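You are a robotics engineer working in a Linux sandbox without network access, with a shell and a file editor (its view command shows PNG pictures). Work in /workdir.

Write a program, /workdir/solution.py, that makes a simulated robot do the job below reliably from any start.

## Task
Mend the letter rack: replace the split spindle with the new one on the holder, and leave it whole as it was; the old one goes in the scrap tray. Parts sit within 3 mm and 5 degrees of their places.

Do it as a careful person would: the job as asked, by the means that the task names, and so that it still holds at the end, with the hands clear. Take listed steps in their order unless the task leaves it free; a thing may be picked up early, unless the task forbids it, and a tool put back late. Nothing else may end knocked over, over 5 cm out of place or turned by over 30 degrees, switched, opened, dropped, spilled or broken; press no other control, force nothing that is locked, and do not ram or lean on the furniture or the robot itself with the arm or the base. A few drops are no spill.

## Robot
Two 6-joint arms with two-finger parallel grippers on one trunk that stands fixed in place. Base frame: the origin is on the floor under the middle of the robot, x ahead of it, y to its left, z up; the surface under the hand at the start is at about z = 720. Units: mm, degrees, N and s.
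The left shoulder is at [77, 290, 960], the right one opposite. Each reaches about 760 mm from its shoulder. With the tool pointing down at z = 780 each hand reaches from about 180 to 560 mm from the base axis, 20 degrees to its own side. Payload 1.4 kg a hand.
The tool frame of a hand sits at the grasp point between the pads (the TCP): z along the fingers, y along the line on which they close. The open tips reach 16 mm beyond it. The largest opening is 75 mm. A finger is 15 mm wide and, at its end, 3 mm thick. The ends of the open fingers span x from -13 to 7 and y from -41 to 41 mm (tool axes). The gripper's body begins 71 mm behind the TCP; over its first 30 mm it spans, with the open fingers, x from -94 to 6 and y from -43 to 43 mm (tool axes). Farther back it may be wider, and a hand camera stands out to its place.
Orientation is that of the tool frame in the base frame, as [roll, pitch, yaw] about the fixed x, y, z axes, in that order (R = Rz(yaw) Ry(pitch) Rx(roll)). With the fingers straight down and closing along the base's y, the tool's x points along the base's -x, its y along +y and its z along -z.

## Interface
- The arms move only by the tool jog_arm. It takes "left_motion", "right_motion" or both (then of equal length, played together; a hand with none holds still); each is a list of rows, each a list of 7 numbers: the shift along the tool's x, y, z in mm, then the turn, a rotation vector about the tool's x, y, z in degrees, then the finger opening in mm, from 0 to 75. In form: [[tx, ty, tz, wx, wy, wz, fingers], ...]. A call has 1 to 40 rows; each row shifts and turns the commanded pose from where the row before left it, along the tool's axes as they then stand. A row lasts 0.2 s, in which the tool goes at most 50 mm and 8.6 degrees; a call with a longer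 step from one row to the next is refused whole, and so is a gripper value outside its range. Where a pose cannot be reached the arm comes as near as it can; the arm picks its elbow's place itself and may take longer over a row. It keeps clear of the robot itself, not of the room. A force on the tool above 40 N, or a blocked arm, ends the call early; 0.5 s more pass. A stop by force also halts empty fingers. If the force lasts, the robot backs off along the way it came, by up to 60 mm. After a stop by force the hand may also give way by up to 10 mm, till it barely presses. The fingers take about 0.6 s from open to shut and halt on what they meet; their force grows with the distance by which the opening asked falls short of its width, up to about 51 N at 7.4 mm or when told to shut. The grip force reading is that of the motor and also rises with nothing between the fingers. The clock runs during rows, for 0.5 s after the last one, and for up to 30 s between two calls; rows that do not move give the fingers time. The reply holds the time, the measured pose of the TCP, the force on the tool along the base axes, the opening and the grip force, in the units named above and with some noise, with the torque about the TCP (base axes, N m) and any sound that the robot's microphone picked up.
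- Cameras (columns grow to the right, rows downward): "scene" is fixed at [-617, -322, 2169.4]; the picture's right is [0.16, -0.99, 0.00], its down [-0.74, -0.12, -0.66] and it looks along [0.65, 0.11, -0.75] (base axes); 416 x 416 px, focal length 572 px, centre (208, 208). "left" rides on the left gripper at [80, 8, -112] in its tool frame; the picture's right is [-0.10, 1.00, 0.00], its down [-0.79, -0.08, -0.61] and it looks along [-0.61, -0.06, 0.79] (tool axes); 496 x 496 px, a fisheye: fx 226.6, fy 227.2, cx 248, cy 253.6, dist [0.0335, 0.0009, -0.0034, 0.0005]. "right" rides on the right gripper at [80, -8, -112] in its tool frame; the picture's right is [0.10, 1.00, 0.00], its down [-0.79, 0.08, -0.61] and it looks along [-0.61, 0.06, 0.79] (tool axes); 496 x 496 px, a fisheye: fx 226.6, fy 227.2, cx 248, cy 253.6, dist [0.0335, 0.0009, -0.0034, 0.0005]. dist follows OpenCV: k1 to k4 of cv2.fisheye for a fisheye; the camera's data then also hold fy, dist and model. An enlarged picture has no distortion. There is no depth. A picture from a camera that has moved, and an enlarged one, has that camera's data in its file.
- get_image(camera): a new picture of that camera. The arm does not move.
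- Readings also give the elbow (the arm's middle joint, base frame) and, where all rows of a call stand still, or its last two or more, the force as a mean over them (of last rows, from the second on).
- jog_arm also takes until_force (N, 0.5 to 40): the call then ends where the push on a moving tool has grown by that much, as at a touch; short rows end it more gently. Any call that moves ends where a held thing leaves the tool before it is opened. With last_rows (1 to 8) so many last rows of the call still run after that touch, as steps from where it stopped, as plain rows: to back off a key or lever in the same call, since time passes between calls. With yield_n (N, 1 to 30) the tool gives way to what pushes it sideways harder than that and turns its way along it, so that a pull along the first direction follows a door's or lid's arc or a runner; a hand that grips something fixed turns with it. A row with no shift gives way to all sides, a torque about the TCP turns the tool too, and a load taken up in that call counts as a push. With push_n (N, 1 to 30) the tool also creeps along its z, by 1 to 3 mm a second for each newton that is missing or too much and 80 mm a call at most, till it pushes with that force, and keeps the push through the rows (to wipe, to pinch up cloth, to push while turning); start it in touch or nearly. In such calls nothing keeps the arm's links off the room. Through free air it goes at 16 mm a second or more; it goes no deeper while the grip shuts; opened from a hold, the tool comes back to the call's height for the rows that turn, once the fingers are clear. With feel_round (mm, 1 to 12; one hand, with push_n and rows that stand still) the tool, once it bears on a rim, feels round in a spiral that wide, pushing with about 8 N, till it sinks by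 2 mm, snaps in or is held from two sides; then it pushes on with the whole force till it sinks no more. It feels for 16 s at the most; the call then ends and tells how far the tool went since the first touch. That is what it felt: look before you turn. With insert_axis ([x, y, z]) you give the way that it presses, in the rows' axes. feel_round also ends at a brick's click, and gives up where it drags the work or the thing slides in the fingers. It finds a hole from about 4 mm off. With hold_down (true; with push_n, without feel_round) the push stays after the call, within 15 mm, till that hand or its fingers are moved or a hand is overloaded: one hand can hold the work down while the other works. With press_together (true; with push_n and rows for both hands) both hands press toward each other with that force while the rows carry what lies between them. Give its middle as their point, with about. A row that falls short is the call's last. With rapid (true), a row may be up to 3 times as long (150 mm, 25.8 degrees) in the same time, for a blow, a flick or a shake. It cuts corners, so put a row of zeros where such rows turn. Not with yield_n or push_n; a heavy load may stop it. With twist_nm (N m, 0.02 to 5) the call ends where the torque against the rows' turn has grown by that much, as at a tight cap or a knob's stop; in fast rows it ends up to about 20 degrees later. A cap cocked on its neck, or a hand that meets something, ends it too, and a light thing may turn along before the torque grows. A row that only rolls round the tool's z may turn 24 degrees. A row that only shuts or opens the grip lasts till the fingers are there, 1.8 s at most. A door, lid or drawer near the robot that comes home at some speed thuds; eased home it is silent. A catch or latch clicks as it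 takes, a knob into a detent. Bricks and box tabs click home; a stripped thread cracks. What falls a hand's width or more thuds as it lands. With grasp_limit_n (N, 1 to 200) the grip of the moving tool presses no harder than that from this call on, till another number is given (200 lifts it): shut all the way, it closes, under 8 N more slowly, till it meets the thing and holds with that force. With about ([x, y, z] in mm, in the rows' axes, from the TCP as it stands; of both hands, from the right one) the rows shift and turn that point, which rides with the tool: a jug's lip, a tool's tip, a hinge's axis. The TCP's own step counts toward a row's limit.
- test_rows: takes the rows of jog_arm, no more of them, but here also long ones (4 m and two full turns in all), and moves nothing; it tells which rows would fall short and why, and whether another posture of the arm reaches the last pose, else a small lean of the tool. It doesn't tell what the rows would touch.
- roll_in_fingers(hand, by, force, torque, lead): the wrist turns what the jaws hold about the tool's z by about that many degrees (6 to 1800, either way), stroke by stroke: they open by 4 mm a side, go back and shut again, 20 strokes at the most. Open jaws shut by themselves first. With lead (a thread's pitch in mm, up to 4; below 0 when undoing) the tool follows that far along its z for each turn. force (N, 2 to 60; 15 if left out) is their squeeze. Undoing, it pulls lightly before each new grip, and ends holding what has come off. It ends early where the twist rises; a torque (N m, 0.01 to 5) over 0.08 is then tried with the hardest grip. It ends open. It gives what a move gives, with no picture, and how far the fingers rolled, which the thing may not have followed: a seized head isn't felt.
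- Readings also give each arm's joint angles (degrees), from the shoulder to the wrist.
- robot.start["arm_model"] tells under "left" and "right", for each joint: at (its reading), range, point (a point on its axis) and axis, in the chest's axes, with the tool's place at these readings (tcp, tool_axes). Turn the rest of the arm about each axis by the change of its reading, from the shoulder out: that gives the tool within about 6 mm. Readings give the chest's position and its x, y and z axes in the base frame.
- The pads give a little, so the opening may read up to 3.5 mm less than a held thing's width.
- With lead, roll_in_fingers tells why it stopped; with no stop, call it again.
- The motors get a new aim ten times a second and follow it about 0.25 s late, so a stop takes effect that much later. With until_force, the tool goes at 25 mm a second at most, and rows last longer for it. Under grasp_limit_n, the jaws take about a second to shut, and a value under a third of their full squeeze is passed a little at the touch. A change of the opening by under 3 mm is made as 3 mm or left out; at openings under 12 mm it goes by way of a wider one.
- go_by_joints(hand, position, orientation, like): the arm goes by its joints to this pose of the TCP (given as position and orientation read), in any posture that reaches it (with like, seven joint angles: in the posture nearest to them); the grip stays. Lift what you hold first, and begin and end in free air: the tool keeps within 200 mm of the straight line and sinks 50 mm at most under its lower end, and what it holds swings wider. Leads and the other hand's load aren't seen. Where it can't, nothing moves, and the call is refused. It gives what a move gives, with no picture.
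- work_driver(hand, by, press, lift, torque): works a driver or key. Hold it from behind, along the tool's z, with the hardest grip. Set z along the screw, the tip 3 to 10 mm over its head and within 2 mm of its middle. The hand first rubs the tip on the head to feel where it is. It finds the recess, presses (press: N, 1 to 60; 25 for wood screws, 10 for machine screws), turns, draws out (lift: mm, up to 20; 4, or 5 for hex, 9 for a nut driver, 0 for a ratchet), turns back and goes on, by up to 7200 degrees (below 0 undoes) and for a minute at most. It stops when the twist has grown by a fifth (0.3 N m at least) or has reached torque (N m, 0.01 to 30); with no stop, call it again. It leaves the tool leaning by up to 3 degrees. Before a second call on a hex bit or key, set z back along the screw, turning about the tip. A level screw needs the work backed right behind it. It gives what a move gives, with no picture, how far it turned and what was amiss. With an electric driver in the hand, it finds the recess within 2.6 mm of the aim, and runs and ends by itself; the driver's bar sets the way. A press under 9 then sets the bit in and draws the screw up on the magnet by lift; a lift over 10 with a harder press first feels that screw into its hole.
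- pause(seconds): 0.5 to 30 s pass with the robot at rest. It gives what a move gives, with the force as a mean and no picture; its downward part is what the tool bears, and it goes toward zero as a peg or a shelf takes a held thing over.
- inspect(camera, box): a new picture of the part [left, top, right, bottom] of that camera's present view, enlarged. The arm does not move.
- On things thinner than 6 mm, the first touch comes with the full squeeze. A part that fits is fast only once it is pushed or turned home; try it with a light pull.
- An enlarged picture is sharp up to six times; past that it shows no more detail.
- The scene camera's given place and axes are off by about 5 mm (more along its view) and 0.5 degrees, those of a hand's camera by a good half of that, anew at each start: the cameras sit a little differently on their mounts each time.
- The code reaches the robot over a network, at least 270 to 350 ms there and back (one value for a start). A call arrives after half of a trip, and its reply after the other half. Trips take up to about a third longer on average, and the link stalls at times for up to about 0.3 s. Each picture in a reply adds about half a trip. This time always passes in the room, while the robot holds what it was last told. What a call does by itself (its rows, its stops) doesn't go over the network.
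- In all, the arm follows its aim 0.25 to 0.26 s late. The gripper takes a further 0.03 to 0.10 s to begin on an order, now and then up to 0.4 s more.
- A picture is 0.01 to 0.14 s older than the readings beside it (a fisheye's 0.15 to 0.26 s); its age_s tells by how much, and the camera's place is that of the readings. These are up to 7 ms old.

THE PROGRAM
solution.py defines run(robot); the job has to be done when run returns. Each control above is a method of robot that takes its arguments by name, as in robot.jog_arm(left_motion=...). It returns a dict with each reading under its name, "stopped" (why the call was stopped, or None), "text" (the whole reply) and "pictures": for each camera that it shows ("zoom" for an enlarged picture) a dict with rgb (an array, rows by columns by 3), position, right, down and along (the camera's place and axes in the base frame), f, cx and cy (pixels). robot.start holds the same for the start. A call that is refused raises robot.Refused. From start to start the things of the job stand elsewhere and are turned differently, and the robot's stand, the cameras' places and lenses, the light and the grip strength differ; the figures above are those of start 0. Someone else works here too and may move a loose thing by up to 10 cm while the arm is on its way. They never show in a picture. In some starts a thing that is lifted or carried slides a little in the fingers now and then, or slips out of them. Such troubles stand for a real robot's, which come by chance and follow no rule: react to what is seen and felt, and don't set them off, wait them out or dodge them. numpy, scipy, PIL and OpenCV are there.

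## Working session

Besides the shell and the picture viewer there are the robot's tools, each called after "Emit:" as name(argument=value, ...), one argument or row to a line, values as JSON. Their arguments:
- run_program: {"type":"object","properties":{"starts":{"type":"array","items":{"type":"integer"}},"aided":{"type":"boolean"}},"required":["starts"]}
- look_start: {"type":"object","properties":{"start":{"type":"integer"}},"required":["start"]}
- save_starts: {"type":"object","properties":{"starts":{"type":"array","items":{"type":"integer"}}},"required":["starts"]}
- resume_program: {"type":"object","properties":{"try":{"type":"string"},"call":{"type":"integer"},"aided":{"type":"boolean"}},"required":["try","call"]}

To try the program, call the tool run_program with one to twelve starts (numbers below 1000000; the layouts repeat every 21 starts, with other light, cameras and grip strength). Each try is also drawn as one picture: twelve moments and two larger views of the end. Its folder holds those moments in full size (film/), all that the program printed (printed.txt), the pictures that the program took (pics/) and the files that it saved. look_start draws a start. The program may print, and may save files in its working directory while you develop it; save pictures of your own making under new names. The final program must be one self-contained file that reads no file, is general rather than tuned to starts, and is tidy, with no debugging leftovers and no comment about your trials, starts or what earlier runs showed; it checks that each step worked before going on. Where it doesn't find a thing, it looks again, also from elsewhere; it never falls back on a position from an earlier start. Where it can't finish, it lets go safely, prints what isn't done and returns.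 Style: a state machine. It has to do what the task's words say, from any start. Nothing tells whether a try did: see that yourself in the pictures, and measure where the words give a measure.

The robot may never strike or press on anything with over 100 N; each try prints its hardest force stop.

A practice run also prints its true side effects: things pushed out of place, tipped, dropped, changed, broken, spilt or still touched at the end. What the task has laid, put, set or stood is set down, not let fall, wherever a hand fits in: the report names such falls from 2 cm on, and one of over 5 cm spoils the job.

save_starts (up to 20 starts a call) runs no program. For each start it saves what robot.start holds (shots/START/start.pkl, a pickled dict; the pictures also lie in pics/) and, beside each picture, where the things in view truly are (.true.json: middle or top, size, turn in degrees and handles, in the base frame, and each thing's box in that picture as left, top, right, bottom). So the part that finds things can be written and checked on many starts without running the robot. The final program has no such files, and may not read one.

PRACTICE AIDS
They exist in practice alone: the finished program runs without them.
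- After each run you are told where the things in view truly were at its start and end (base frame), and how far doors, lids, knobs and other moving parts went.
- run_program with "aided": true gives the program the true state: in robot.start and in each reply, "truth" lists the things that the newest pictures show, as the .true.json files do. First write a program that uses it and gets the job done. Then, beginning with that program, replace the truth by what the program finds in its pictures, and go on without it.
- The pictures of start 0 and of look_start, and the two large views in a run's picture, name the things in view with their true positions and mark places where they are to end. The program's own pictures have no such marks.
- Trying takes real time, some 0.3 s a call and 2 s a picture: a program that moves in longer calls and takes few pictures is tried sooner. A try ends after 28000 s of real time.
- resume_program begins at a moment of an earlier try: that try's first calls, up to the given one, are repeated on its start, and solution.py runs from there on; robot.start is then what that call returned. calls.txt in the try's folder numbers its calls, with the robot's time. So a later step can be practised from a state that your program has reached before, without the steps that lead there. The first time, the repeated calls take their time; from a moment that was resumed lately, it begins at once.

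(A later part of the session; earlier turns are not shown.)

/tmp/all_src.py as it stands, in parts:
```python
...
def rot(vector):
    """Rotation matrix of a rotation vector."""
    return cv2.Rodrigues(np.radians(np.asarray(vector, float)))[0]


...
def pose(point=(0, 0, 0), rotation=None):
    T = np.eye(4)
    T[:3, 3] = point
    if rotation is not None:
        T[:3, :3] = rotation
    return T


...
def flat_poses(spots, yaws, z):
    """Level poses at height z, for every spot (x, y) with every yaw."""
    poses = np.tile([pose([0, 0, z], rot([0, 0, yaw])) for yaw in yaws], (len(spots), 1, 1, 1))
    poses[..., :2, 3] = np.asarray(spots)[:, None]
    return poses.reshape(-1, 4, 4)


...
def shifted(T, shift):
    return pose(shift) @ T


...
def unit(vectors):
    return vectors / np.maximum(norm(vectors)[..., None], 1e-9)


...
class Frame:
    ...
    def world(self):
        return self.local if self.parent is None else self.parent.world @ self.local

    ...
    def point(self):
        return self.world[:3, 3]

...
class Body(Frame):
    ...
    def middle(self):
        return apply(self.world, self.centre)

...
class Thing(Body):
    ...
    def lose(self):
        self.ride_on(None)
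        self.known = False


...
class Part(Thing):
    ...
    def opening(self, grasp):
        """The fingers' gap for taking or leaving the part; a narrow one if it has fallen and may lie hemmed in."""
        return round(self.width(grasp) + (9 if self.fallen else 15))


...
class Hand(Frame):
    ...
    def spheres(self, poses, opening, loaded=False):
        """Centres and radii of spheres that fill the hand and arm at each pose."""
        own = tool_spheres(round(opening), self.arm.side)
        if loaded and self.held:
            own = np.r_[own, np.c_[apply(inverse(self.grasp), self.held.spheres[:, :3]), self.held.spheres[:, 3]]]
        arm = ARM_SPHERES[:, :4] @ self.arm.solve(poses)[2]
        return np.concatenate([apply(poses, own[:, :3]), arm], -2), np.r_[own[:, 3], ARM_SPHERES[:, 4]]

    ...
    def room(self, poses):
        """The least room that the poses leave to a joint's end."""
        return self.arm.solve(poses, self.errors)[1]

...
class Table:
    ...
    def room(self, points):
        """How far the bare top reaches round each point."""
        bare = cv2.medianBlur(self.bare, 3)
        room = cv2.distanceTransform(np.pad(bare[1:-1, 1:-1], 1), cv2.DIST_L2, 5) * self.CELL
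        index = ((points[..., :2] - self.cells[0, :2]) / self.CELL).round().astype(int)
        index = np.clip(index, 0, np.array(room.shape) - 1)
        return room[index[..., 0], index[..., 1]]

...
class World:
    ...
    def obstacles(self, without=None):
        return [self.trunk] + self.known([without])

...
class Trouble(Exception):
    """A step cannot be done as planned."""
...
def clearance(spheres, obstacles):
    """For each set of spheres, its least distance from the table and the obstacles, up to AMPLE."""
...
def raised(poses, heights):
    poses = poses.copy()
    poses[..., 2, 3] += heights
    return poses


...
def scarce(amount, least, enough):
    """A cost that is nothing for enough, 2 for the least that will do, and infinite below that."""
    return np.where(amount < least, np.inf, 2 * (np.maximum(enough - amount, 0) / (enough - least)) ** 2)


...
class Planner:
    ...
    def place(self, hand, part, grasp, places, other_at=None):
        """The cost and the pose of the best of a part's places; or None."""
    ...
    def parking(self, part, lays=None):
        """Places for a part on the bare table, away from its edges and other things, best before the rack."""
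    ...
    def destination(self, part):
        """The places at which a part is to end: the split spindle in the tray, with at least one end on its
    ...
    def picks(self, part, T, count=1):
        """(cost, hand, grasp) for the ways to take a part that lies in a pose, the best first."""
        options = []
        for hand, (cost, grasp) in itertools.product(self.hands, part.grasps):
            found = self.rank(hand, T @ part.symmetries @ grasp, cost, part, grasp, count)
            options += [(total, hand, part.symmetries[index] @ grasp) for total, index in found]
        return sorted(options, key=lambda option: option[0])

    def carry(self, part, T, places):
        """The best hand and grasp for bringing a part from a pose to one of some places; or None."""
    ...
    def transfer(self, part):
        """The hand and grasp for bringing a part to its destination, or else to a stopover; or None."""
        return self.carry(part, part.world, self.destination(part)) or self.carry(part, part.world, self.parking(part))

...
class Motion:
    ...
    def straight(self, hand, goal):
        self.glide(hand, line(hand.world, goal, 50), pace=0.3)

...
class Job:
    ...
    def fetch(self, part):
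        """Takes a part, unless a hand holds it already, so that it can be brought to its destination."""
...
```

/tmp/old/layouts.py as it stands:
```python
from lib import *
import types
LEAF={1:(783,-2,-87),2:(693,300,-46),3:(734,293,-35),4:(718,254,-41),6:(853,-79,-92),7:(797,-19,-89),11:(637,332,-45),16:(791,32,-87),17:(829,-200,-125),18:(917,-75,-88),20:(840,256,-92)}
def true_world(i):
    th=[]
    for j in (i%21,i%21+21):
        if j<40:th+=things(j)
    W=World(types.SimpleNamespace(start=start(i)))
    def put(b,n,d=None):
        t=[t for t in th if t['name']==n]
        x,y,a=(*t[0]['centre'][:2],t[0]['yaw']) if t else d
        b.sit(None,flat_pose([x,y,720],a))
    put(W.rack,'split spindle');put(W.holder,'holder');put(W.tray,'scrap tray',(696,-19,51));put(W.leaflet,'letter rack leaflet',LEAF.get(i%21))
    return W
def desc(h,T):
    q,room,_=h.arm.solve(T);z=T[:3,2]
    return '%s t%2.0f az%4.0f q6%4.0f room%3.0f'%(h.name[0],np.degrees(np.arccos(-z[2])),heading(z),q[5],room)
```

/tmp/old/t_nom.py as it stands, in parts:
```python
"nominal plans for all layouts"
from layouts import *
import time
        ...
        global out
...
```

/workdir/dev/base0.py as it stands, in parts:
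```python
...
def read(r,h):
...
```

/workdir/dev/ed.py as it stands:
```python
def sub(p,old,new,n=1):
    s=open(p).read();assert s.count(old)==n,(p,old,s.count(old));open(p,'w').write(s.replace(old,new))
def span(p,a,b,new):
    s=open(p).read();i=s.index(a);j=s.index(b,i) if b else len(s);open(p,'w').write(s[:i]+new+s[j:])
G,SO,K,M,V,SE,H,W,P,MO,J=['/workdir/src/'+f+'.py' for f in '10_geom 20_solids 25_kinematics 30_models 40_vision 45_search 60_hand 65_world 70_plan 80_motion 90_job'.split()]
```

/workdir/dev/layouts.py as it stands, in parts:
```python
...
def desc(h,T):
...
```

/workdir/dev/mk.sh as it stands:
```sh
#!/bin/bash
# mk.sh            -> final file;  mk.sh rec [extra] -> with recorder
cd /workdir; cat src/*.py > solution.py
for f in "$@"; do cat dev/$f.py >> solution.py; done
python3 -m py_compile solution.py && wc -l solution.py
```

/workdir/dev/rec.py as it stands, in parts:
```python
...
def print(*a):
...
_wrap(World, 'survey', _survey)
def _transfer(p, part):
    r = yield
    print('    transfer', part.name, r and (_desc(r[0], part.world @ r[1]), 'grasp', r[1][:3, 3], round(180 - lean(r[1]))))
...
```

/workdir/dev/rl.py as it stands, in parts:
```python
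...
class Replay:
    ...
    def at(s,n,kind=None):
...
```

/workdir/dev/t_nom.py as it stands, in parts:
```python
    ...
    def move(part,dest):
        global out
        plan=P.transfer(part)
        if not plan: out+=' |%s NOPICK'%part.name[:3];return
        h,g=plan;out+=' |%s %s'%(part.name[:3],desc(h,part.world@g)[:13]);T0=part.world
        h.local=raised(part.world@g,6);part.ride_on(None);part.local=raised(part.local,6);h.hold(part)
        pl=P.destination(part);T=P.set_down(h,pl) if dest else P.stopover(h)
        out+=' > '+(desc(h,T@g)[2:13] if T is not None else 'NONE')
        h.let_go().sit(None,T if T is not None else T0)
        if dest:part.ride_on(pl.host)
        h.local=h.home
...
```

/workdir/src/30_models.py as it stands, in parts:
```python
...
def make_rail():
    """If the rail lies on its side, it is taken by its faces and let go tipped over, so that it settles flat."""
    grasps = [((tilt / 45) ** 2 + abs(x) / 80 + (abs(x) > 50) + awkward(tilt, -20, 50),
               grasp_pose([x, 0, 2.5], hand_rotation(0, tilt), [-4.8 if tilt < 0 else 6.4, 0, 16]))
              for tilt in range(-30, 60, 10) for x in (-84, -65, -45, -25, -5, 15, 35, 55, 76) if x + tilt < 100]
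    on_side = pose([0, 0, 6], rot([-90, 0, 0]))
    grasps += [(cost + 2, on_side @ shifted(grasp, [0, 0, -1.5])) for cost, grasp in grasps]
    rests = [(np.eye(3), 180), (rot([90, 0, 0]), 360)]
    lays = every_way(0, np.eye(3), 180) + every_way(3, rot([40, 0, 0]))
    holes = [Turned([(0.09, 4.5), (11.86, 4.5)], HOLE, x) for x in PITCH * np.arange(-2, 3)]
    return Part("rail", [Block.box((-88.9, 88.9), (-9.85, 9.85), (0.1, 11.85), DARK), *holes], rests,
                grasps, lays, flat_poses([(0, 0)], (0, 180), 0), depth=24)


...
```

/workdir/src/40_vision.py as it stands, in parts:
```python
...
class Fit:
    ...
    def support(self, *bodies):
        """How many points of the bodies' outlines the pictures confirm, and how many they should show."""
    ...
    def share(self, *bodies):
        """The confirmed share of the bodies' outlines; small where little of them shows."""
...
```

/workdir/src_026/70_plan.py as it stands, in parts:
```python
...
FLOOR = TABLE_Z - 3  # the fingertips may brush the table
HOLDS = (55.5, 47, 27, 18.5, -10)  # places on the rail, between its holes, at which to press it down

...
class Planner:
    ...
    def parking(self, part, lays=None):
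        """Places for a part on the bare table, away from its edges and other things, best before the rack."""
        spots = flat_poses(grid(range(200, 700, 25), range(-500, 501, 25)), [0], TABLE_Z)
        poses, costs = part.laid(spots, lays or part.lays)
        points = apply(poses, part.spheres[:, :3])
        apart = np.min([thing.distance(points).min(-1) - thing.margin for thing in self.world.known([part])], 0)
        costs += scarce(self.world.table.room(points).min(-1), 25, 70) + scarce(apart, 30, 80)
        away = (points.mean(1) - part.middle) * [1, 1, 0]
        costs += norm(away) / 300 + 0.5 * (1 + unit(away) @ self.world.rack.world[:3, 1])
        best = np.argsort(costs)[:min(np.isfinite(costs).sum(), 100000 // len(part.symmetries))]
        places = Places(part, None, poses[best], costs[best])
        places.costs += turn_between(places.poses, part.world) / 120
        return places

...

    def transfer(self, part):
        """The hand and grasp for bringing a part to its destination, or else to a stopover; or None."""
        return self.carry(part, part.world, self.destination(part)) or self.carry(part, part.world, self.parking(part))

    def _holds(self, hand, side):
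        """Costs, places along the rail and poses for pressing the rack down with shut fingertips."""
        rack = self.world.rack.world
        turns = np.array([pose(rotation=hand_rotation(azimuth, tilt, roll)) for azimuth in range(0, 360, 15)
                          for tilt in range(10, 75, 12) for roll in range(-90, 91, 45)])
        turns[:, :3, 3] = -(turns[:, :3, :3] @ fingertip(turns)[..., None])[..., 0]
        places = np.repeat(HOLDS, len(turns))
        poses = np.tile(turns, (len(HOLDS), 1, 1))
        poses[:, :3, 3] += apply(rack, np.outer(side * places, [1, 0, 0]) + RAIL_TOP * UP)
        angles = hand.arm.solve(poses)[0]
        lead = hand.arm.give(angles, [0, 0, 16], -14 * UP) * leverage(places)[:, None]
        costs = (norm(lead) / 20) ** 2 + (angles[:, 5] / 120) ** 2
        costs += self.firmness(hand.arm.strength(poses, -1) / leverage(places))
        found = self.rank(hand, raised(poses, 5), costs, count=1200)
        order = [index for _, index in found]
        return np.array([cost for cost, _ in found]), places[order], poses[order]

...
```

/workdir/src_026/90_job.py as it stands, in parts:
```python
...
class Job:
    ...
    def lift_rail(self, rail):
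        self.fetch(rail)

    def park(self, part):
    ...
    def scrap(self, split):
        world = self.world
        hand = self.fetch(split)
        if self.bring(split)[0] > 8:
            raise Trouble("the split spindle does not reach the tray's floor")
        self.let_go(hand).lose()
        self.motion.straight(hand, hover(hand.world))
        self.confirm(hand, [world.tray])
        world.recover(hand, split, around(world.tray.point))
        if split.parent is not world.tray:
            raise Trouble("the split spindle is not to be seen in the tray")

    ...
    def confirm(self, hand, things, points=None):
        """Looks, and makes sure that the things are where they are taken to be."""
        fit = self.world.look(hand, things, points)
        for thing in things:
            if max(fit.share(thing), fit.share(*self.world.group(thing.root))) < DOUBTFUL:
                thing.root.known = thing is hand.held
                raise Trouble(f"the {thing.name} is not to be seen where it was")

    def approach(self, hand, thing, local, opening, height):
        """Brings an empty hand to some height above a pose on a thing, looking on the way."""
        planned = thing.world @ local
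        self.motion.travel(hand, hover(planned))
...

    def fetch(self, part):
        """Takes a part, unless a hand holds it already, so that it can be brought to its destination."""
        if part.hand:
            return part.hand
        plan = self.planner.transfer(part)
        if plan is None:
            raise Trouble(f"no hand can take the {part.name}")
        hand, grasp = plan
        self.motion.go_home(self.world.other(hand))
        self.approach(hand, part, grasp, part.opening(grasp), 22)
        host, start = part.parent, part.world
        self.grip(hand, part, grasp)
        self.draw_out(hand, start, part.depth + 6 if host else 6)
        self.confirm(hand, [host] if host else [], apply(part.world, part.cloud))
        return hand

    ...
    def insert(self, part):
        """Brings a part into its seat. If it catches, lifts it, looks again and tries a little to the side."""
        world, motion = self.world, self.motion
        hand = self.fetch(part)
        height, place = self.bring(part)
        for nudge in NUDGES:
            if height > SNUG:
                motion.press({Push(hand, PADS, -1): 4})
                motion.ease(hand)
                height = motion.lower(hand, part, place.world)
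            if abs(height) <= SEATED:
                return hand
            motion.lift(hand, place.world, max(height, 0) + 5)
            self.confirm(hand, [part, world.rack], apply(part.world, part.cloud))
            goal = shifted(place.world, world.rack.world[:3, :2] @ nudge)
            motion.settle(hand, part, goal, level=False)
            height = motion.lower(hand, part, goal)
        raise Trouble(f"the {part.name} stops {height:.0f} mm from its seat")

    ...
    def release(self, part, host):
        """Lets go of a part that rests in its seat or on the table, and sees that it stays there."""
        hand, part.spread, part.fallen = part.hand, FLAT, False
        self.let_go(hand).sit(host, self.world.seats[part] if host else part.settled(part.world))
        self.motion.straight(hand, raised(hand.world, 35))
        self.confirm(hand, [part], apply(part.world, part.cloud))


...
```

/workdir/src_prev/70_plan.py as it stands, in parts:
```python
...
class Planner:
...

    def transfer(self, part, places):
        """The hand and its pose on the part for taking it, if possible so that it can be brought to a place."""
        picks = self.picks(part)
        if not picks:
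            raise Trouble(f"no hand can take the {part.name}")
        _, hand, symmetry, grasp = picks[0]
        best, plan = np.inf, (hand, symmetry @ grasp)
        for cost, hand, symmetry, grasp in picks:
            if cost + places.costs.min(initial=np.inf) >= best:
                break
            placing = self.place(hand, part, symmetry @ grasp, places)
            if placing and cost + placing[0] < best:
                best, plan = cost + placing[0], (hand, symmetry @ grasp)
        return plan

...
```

View /workdir/view/a.png

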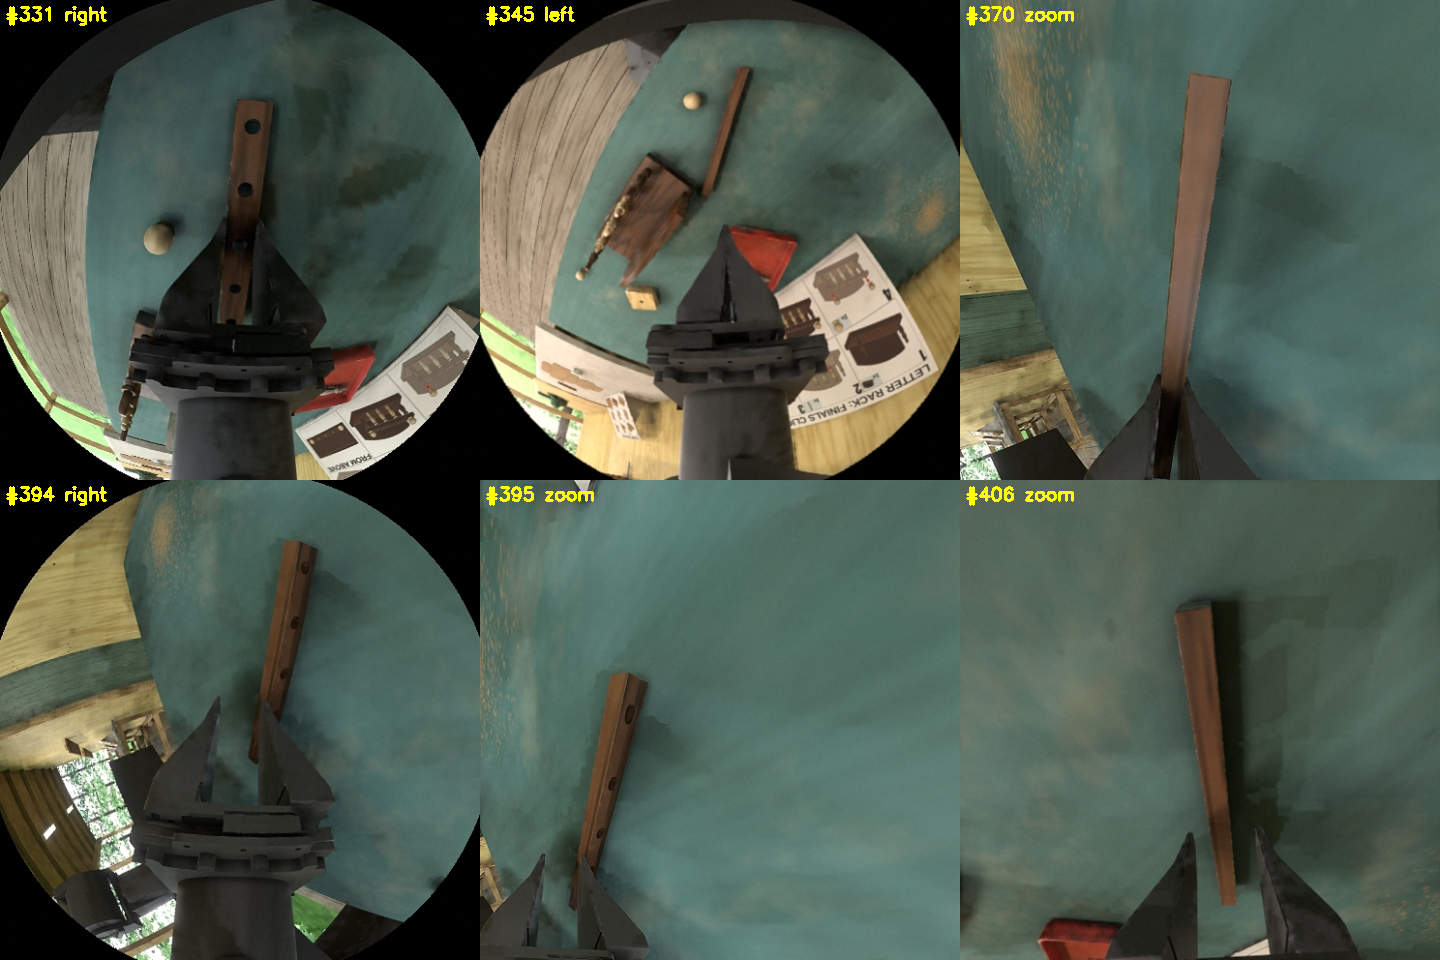

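```bash
cd /workdir/dev; cat > t_44.py <<'E'
from rl import *
from layouts import desc
import time
R=Replay(44,'026');W=R.W;R.at(408,'FIT_RAIL');P=Planner(W);part=W.rail
print(part.world,[h.point for h in W.hands])
pk=P.parking(part);print(len(pk.poses),np.isfinite(pk.costs).sum(),pk.costs.min())
for cost,h,g in P.picks(part,part.world)[:14]:
    t=time.time();pl=P.place(h,part,g,pk)
    print('%.1f'%cost,desc(h,part.world@g),g[:3,3].round(),pl and (round(pl[0],1),pl[1][:3,3].round(),desc(h,pl[1]@g)),'%.1fs'%(time.time()-t))
E
python3 t_44.py
```

```text
[[ -1.     0.    -0.   326.71]
 [ -0.    -1.     0.   309.29]
 [  0.     0.     1.   719.9 ]
 [  0.     0.     0.     1.  ]] [array([ 299.57,  319.64, 1058.15]), array([307.31, 289.52, 777.6 ])]
5124 5124 0.13511091975389042
0.1 l t 0 az -90 q6  -2 room 48 [-1.  0. 18.] (np.float64(0.1), array([325., 300., 720.]), 'l t 0 az   0 q6  -0 room 49') 0.0s
0.1 l t10 az-180 q6  -1 room 44 [ 7. -0. 19.] (np.float64(0.1), array([325., 300., 720.]), 'l t10 az 180 q6  -0 room 44') 0.0s
0.1 l t10 az   0 q6  -2 room 39 [ 1. -0. 19.] (np.float64(0.1), array([325., 300., 720.]), 'l t10 az  -0 q6  -0 room 38') 0.0s
0.2 l t 0 az -90 q6  -2 room 46 [-21.   0.  18.] (np.float64(0.1), array([325., 300., 720.]), 'l t 0 az   0 q6  -0 room 46') 0.0s
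0.2 l t10 az-180 q6  -1 room 41 [-13.   0.  19.] (np.float64(0.1), array([325., 300., 720.]), 'l t10 az 180 q6  -0 room 41') 0.0s
0.2 l t10 az   0 q6  -2 room 44 [-19.   0.  19.] (np.float64(0.1), array([325., 300., 720.]), 'l t10 az  -0 q6  -0 room 43') 0.0s
0.3 l t20 az-180 q6  -1 room 38 [ 4. -0. 19.] (np.float64(0.1), array([325., 300., 720.]), 'l t20 az 180 q6  -0 room 38') 0.0s
0.3 l t20 az   0 q6  -2 room 27 [ 4. -0. 20.] (np.float64(0.1), array([325., 300., 720.]), 'l t20 az  -0 q6  -0 room 27') 0.0s
0.3 l t 0 az -90 q6  -2 room 45 [19. -0. 18.] (np.float64(0.1), array([325., 300., 720.]), 'l t 0 az   0 q6  -0 room 45') 0.0s
0.4 l t10 az-180 q6  -2 room 47 [27. -0. 19.] (np.float64(0.1), array([325., 300., 720.]), 'l t10 az 180 q6  -0 room 47') 0.0s
0.4 l t10 az   0 q6  -2 room 34 [21. -0. 19.] (np.float64(0.1), array([325., 300., 720.]), 'l t10 az  -0 q6  -0 room 33') 0.0s
0.4 l t20 az-180 q6  -1 room 35 [-16.   0.  19.] (np.float64(0.1), array([325., 300., 720.]), 'l t20 az 180 q6  -0 room 35') 0.0s
0.4 l t20 az   0 q6  -2 room 32 [-16.   0.  20.] (np.float64(0.1), array([325., 300., 720.]), 'l t20 az  -0 q6  -0 room 32') 0.0s
0.4 l t 0 az -90 q6  -1 room 43 [-41.   0.  18.] (np.float64(0.1), array([325., 300., 720.]), 'l t 0 az   0 q6  -0 room 43') 0.0s
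```

```bash
cd /workdir/dev; sed -i "s/R.at(408,'FIT_RAIL')/R.restore([s for s in R.snaps if s['kind']=='FIT_RAIL'][-1])/" t_44.py; python3 t_44.py; python3 - <<'E'
from rl import *
R=Replay(44,'026');print([(s['n'],s['kind']) for s in R.snaps][-14:])
E
```

```text
[[ -1.     0.    -0.03 322.63]
 [ -0.03  -0.     1.   298.8 ]
 [  0.     1.     0.   729.85]
 [  0.     0.     0.     1.  ]] [array([325.43, 306.7 , 762.47]), array([ 302.79, -319.54, 1059.28])]
5124 5124 0.881812528641757
[(352, 'look'), (362, 'look'), (364, 'PARK'), (366, 'look'), (368, 'look'), (393, 'look'), (397, 'FIT_RAIL'), (401, 'look'), (403, 'look'), (408, 'FIT_RAIL'), (410, 'FIT_RAIL'), (412, 'FIT_RAIL'), (414, 'FIT_RAIL'), (416, 'FIT_RAIL')]
```

```bash
cd /workdir/dev; cat >> t_44.py <<'E'
print([(t.name,t.known,t.point.round()) for t in W.things])
h=W.hands[0]
for cost,g in part.grasps[len(part.grasps)//2:][25:32]:
    poses=part.world@part.symmetries@g
    print(cost,poses[:,:3,3].round(),poses[:,:3,2].round(2),h.room(poses),part.opening(g),clearance(h.spheres(poses,20),W.obstacles(part)))
E
python3 t_44.py
```

```text
[[ -1.     0.    -0.03 322.63]
 [ -0.03  -0.     1.   298.8 ]
 [  0.     1.     0.   729.85]
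 [  0.     0.     0.     1.  ]] [array([325.43, 306.7 , 762.47]), array([ 302.79, -319.54, 1059.28])]
5124 5124 0.881812528641757
[('rack', True, array([384., -30., 720.])), ('holder', True, array([609., -76., 720.])), ('tray', True, array([533., 166., 720.])), ('leaflet', True, array([706., 291., 720.])), ('new spindle', True, array([384., -30., 726.])), ('rail', True, array([323., 299., 730.])), ('finial', True, array([250., 101., 720.])), ('finial', True, array([ 529., -200.,  720.])), ('split spindle', True, array([532., 131., 732.])), ('spindle', True, array([409., -57., 726.])), ('spindle', True, array([359.,  -3., 726.]))]
3.736882716049383 [[269. 303. 747.]
 [376. 306. 712.]] [[ 0.17  0.   -0.98]
 [-0.17 -0.    0.98]] [ -63.58 -107.95] 27 [ -16.17 -281.76]
3.9993827160493827 [[248. 303. 747.]
 [397. 307. 712.]] [[ 0.17  0.   -0.98]
 [-0.17 -0.    0.98]] [ -63.44 -109.46] 27 [ -35.27 -281.76]
4.05 [[400. 307. 747.]
 [245. 303. 713.]] [[-0. -0. -1.]
 [-0. -0.  1.]] [ -63.98 -102.55] 27 [  13.73 -292.46]
3.8125 [[381. 306. 747.]
 [264. 303. 713.]] [[-0. -0. -1.]
 [-0. -0.  1.]] [ -63.96 -104.41] 27 [  13.73 -292.46]
2.5625 [[361. 306. 747.]
 [284. 304. 713.]] [[-0. -0. -1.]
 [-0. -0.  1.]] [ -63.93 -106.31] 27 [  13.73 -292.46]
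2.3125 [[341. 305. 747.]
 [304. 304. 713.]] [[-0. -0. -1.]
 [-0. -0.  1.]] [ -63.89 -108.14] 27 [  13.73 -292.46]
2.0625 [[321. 305. 747.]
 [324. 305. 713.]] [[-0. -0. -1.]
 [-0. -0.  1.]] [ -63.85 -109.92] 27 [  13.73 -292.46]
```

```bash
cd /workdir/dev; python3 - <<'E'
from ed import *
sub(M,'''    on_side = pose([0, 0, 6], rot([-90, 0, 0]))
    grasps += [(cost + 2, on_side @ shifted(grasp, [0, 0, -1.5])) for cost, grasp in grasps]
''','''    on_side, symmetries = pose([0, -1.5, 6], rot([-90, 0, 0])), flat_poses([(0, 0)], (0, 180), 0)
    grasps += [(cost + 2, on_side @ spin @ grasp) for cost, grasp in grasps for spin in symmetries]
''')
sub(M,'''rests,
                grasps, lays, flat_poses([(0, 0)], (0, 180), 0), depth=24)''','''rests,
                grasps, lays, symmetries, depth=24)''')
sub(P,'''        """Places for a part on the bare table, away from its edges and other things, best before the rack."""''',
'''        """Places for a part on the bare table, away from its edges and other things, best before the rack and
        so far within reach that it still is if someone moves it."""''')
sub(P,'''        away = (points.mean(1) - part.middle) * [1, 1, 0]
''','''        middles = points.mean(1)[:, :2]
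        reach = cdist(middles, [hand.arm.base[:2] for hand in self.hands]).min(1)
        costs += 2 * scarce(np.minimum(middles[:, 0] - HANDY_X, HANDY_REACH - reach), -60, 100)
        away = middles - part.middle[:2]
''')
sub(P,"unit(away) @ self.world.rack.world[:3, 1])","unit(away) @ self.world.rack.world[:2, 1])")
sub(P,"HOLDS = (55.5","HANDY_X, HANDY_REACH = 230.0, 520.0  # a part is easy to take beyond this x, and up to so far from a shoulder\nHOLDS = (55.5")
span(P,"    def transfer(self, part):","    def _holds",'''    def transfer(self, part, places):
        """The hand and grasp for bringing a part to one of some places, or else to a stopover; or None."""
        return self.carry(part, part.world, places) or self.carry(part, part.world, self.parking(part))

''')
sub(J,'''        self.fetch(rail)
''','''        self.fetch(rail, self.planner.parking)
''')
sub(J,"hand = self.fetch(split)","hand = self.fetch(split, self.planner.destination)")
sub(J,"hand = self.fetch(part)","hand = self.fetch(part, self.planner.destination)")
sub(J,'''    def fetch(self, part):
        """Takes a part, unless a hand holds it already, so that it can be brought to its destination."""''','''    def fetch(self, part, places_for):
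        """Takes a part, unless a hand holds it already, so that it can be brought to one of its places."""''')
sub(J,"self.planner.transfer(part)","self.planner.transfer(part, places_for(part))")
sub(J,'''                raise Trouble(f"the {thing.name} is not to be seen where it was")
''','''                raise Trouble(f"the {thing.name} is not to be seen where it was")
            if thing is not thing.root and fit.support(thing)[1] > 30 and fit.share(thing) < 0.1:
                thing.lose()
                raise Trouble(f"the {thing.name} is not to be seen in its seat")
''')
sub(J,'''        self.motion.straight(hand, raised(hand.world, 35))
''','''        if not host:
            self.motion.straight(hand, hand.world @ pose([0, 0, -15]))
        self.motion.straight(hand, raised(hand.world, 35 if host else 25))
''')
sub('rec.py','def _transfer(p, part):','def _transfer(p, part, places):')
for f in ('t_nom.py','t_fall.py'):
    s=open(f).read();s=s.replace('P.transfer(part)','P.transfer(part,P.destination(part) if dest else P.parking(part))' if f=='t_nom.py' else 'P.transfer(part,P.destination(part))');open(f,'w').write(s)
s=open('t_nom.py').read().replace("(desc(h,T@g)[2:13] if","(desc(h,T@g)[2:13]+('' if dest else str(T[:2,3].round())) if");open('t_nom.py','w').write(s)
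E
(time python3 t_nom.py > /tmp/nom_new2.txt) 2>&1 | grep real & python3 t_conf.py 026 | head -24; wait; cut -c1-150 /tmp/nom_new2.txt
```

```text
real	1m37.778s
0.0 0 45 finial 43 282 False
0.0 0 46 finial 43 123 False
0.0 1 243 finial 43 85 True
0.02 1 46 finial 43 163 False
0.02 1 46 finial 43 202 False
0.04 2 45 finial 43 244 False
0.05 2 39 finial 43 83 False
0.17 4 20 finial 40 112 False
0.19 6 27 finial 35 34 False
0.3 90 293 finial 43 125 True
0.32 96 299 finial 43 165 True
0.32 98 300 finial 43 204 True
0.34 104 298 finial 43 246 True
0.44 136 306 finial 43 284 True
0.44 238 536 rail 45 221 True
0.45 14 27 split spindle 39 246 False
0.48 23 44 split spindle 45 288 False
0.56 20 32 finial 40 199 False
0.57 17 26 finial 41 35 False
0.6 87 141 finial 35 36 True
0.64 68 102 rail 45 219 False
0.65 22 30 finial 39 110 False
0.66 21 28 finial 45 116 False
0.68 21 27 finial 37 90 False
 0 |rai l t 0 az   0  > t 0 az   0 [325. 250.] |spl l t50 az -87  > t28 az  20  |new r t20 az -98  > t20 az -42  |rai l t 0 az   0  > t 0 az   0 
 1 |rai r t20 az  19  > t20 az  30 [ 425. -100.] |spl r t50 az   4  > t28 az  -1  |new r t20 az -73  > t20 az -41  |rai r t20 az  30  > t20 az  19 
 2 |rai r t 0 az   0  > t 0 az   0 [ 325. -125.] |spl l t50 az -32  > t25 az -91  |new r t40 az   9  > t40 az -32  |rai r t 0 az   0  > t 0 az   0 
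 3 |rai r t10 az 102  > t10 az  90 [350. -25.] |spl l t40 az -63  > t35 az -75  |new r t30 az -10  > t30 az  -3  |rai r t10 az  90  > t10 az 102 
 4 |rai r t 0 az   0  > t 0 az   0 [ 350. -200.] |spl l t40 az -33  > t35 az  34  |new l t50 az -18  > t50 az -33  |rai r t 0 az   0  > t 0 az   0 
 5 |rai l t20 az -31  > t20 az -30 [400. 100.] |spl l t50 az-106  > t28 az  20  |new r t20 az -99  > t20 az -31  |rai l t20 az -30  > t20 az -31 
 6 |rai l t20 az -86  > t20 az -90 [400.  50.] |spl l t40 az -71  > t35 az -75  |new r t40 az -67  > t40 az   4  |rai l t20 az -90  > t20 az -86 
 7 |rai l t30 az -91  > t30 az -90 [400.  50.] |spl l t40 az -76  > t35 az  90  |new r t30 az -51  > t30 az  -1  |rai l t30 az -90  > t30 az -91 
 8 |rai l t 0 az   0  > t 0 az   0 [275. -25.] |spl l t40 az-104  > t35 az -75  |new r t30 az -16  > t30 az -29  |rai l t 0 az   0  > t 0 az   0 
 9 |rai r t 0 az   0  > t 0 az   0 [325. -75.] |spl l t40 az -52  > t35 az  46  |new r t40 az  17  > t40 az   8  |rai r t 0 az   0  > t 0 az   0 
10 |rai l t10 az -83  > t10 az -90 [325. -25.] |spl l t40 az -68  > t35 az  39  |new r t40 az  -9  > t40 az  -8  |rai l t10 az -90  > t10 az -83 
11 |rai r t 0 az   0  > t 0 az   0 [ 425. -250.] |spl l t50 az  -0  > t25 az -92  |new l t40 az -22  > t40 az -30  |rai r t 0 az   0  > t 0 az   0 
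12 |rai r t 0 az   0  > t 0 az   0 [ 325. -250.] |spl l t40 az-101  > t35 az-111  |new r t30 az  -2  > t30 az -41  |rai r t 0 az   0  > t 0 az   0 
13 |rai l t10 az -85  > t10 az -90 [325. -75.] |spl l t50 az -70  > t25 az 105  |new r t40 az -22  > t40 az -10  |rai l t10 az -90  > t10 az -85 
14 |rai r t 0 az   0  > t 0 az   0 [ 375. -100.] |spl l t30 az -58  > t41 az -41  |new r t20 az -72  > t20 az   2  |rai r t 0 az   0  > t 0 az   0 
15 |rai l t30 az -31  > t30 az -30 [400. 175.] |spl l t50 az -16  > t28 az  20  |new r t20 az -83  > t20 az -16  |rai l t30 az -30  > t30 az -31 
16 |rai r t 0 az   0  > t 0 az   0 [ 350. -125.] |spl l t40 az -74  > t35 az  52  |new r t40 az  20  > t40 az  76  |rai r t 0 az   0  > t 0 az   0 
17 |rai l t 0 az   0  > t 0 az   0 [425. 200.] |spl r t50 az  44  > t36 az  41  |new r t50 az -49  > t50 az  74  |rai l t 0 az   0  > t 0 az   0 
18 |rai l t 0 az   0  > t 0 az   0 [375. 200.] |spl l t20 az -98  > t55 az -24  |new r t50 az -25  > t50 az  67  |rai l t 0 az   0  > t 0 az   0 
19 |rai l t10 az   4  > t10 az   0 [375. -75.] |spl l t40 az  19  > t35 az -75  |new r t30 az -39  > t30 az  19  |rai l t10 az   0  > t10 az   4 
20 |rai l t 0 az   0  > t 0 az   0 [375. 175.] |spl l t40 az -83  > t35 az -75  |new r t50 az -19  > t50 az  67  |rai l t 0 az   0  > t 0 az   0 
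```

```bash
cd /workdir; bash dev/mk.sh rec
```

```text
2222 solution.py
```

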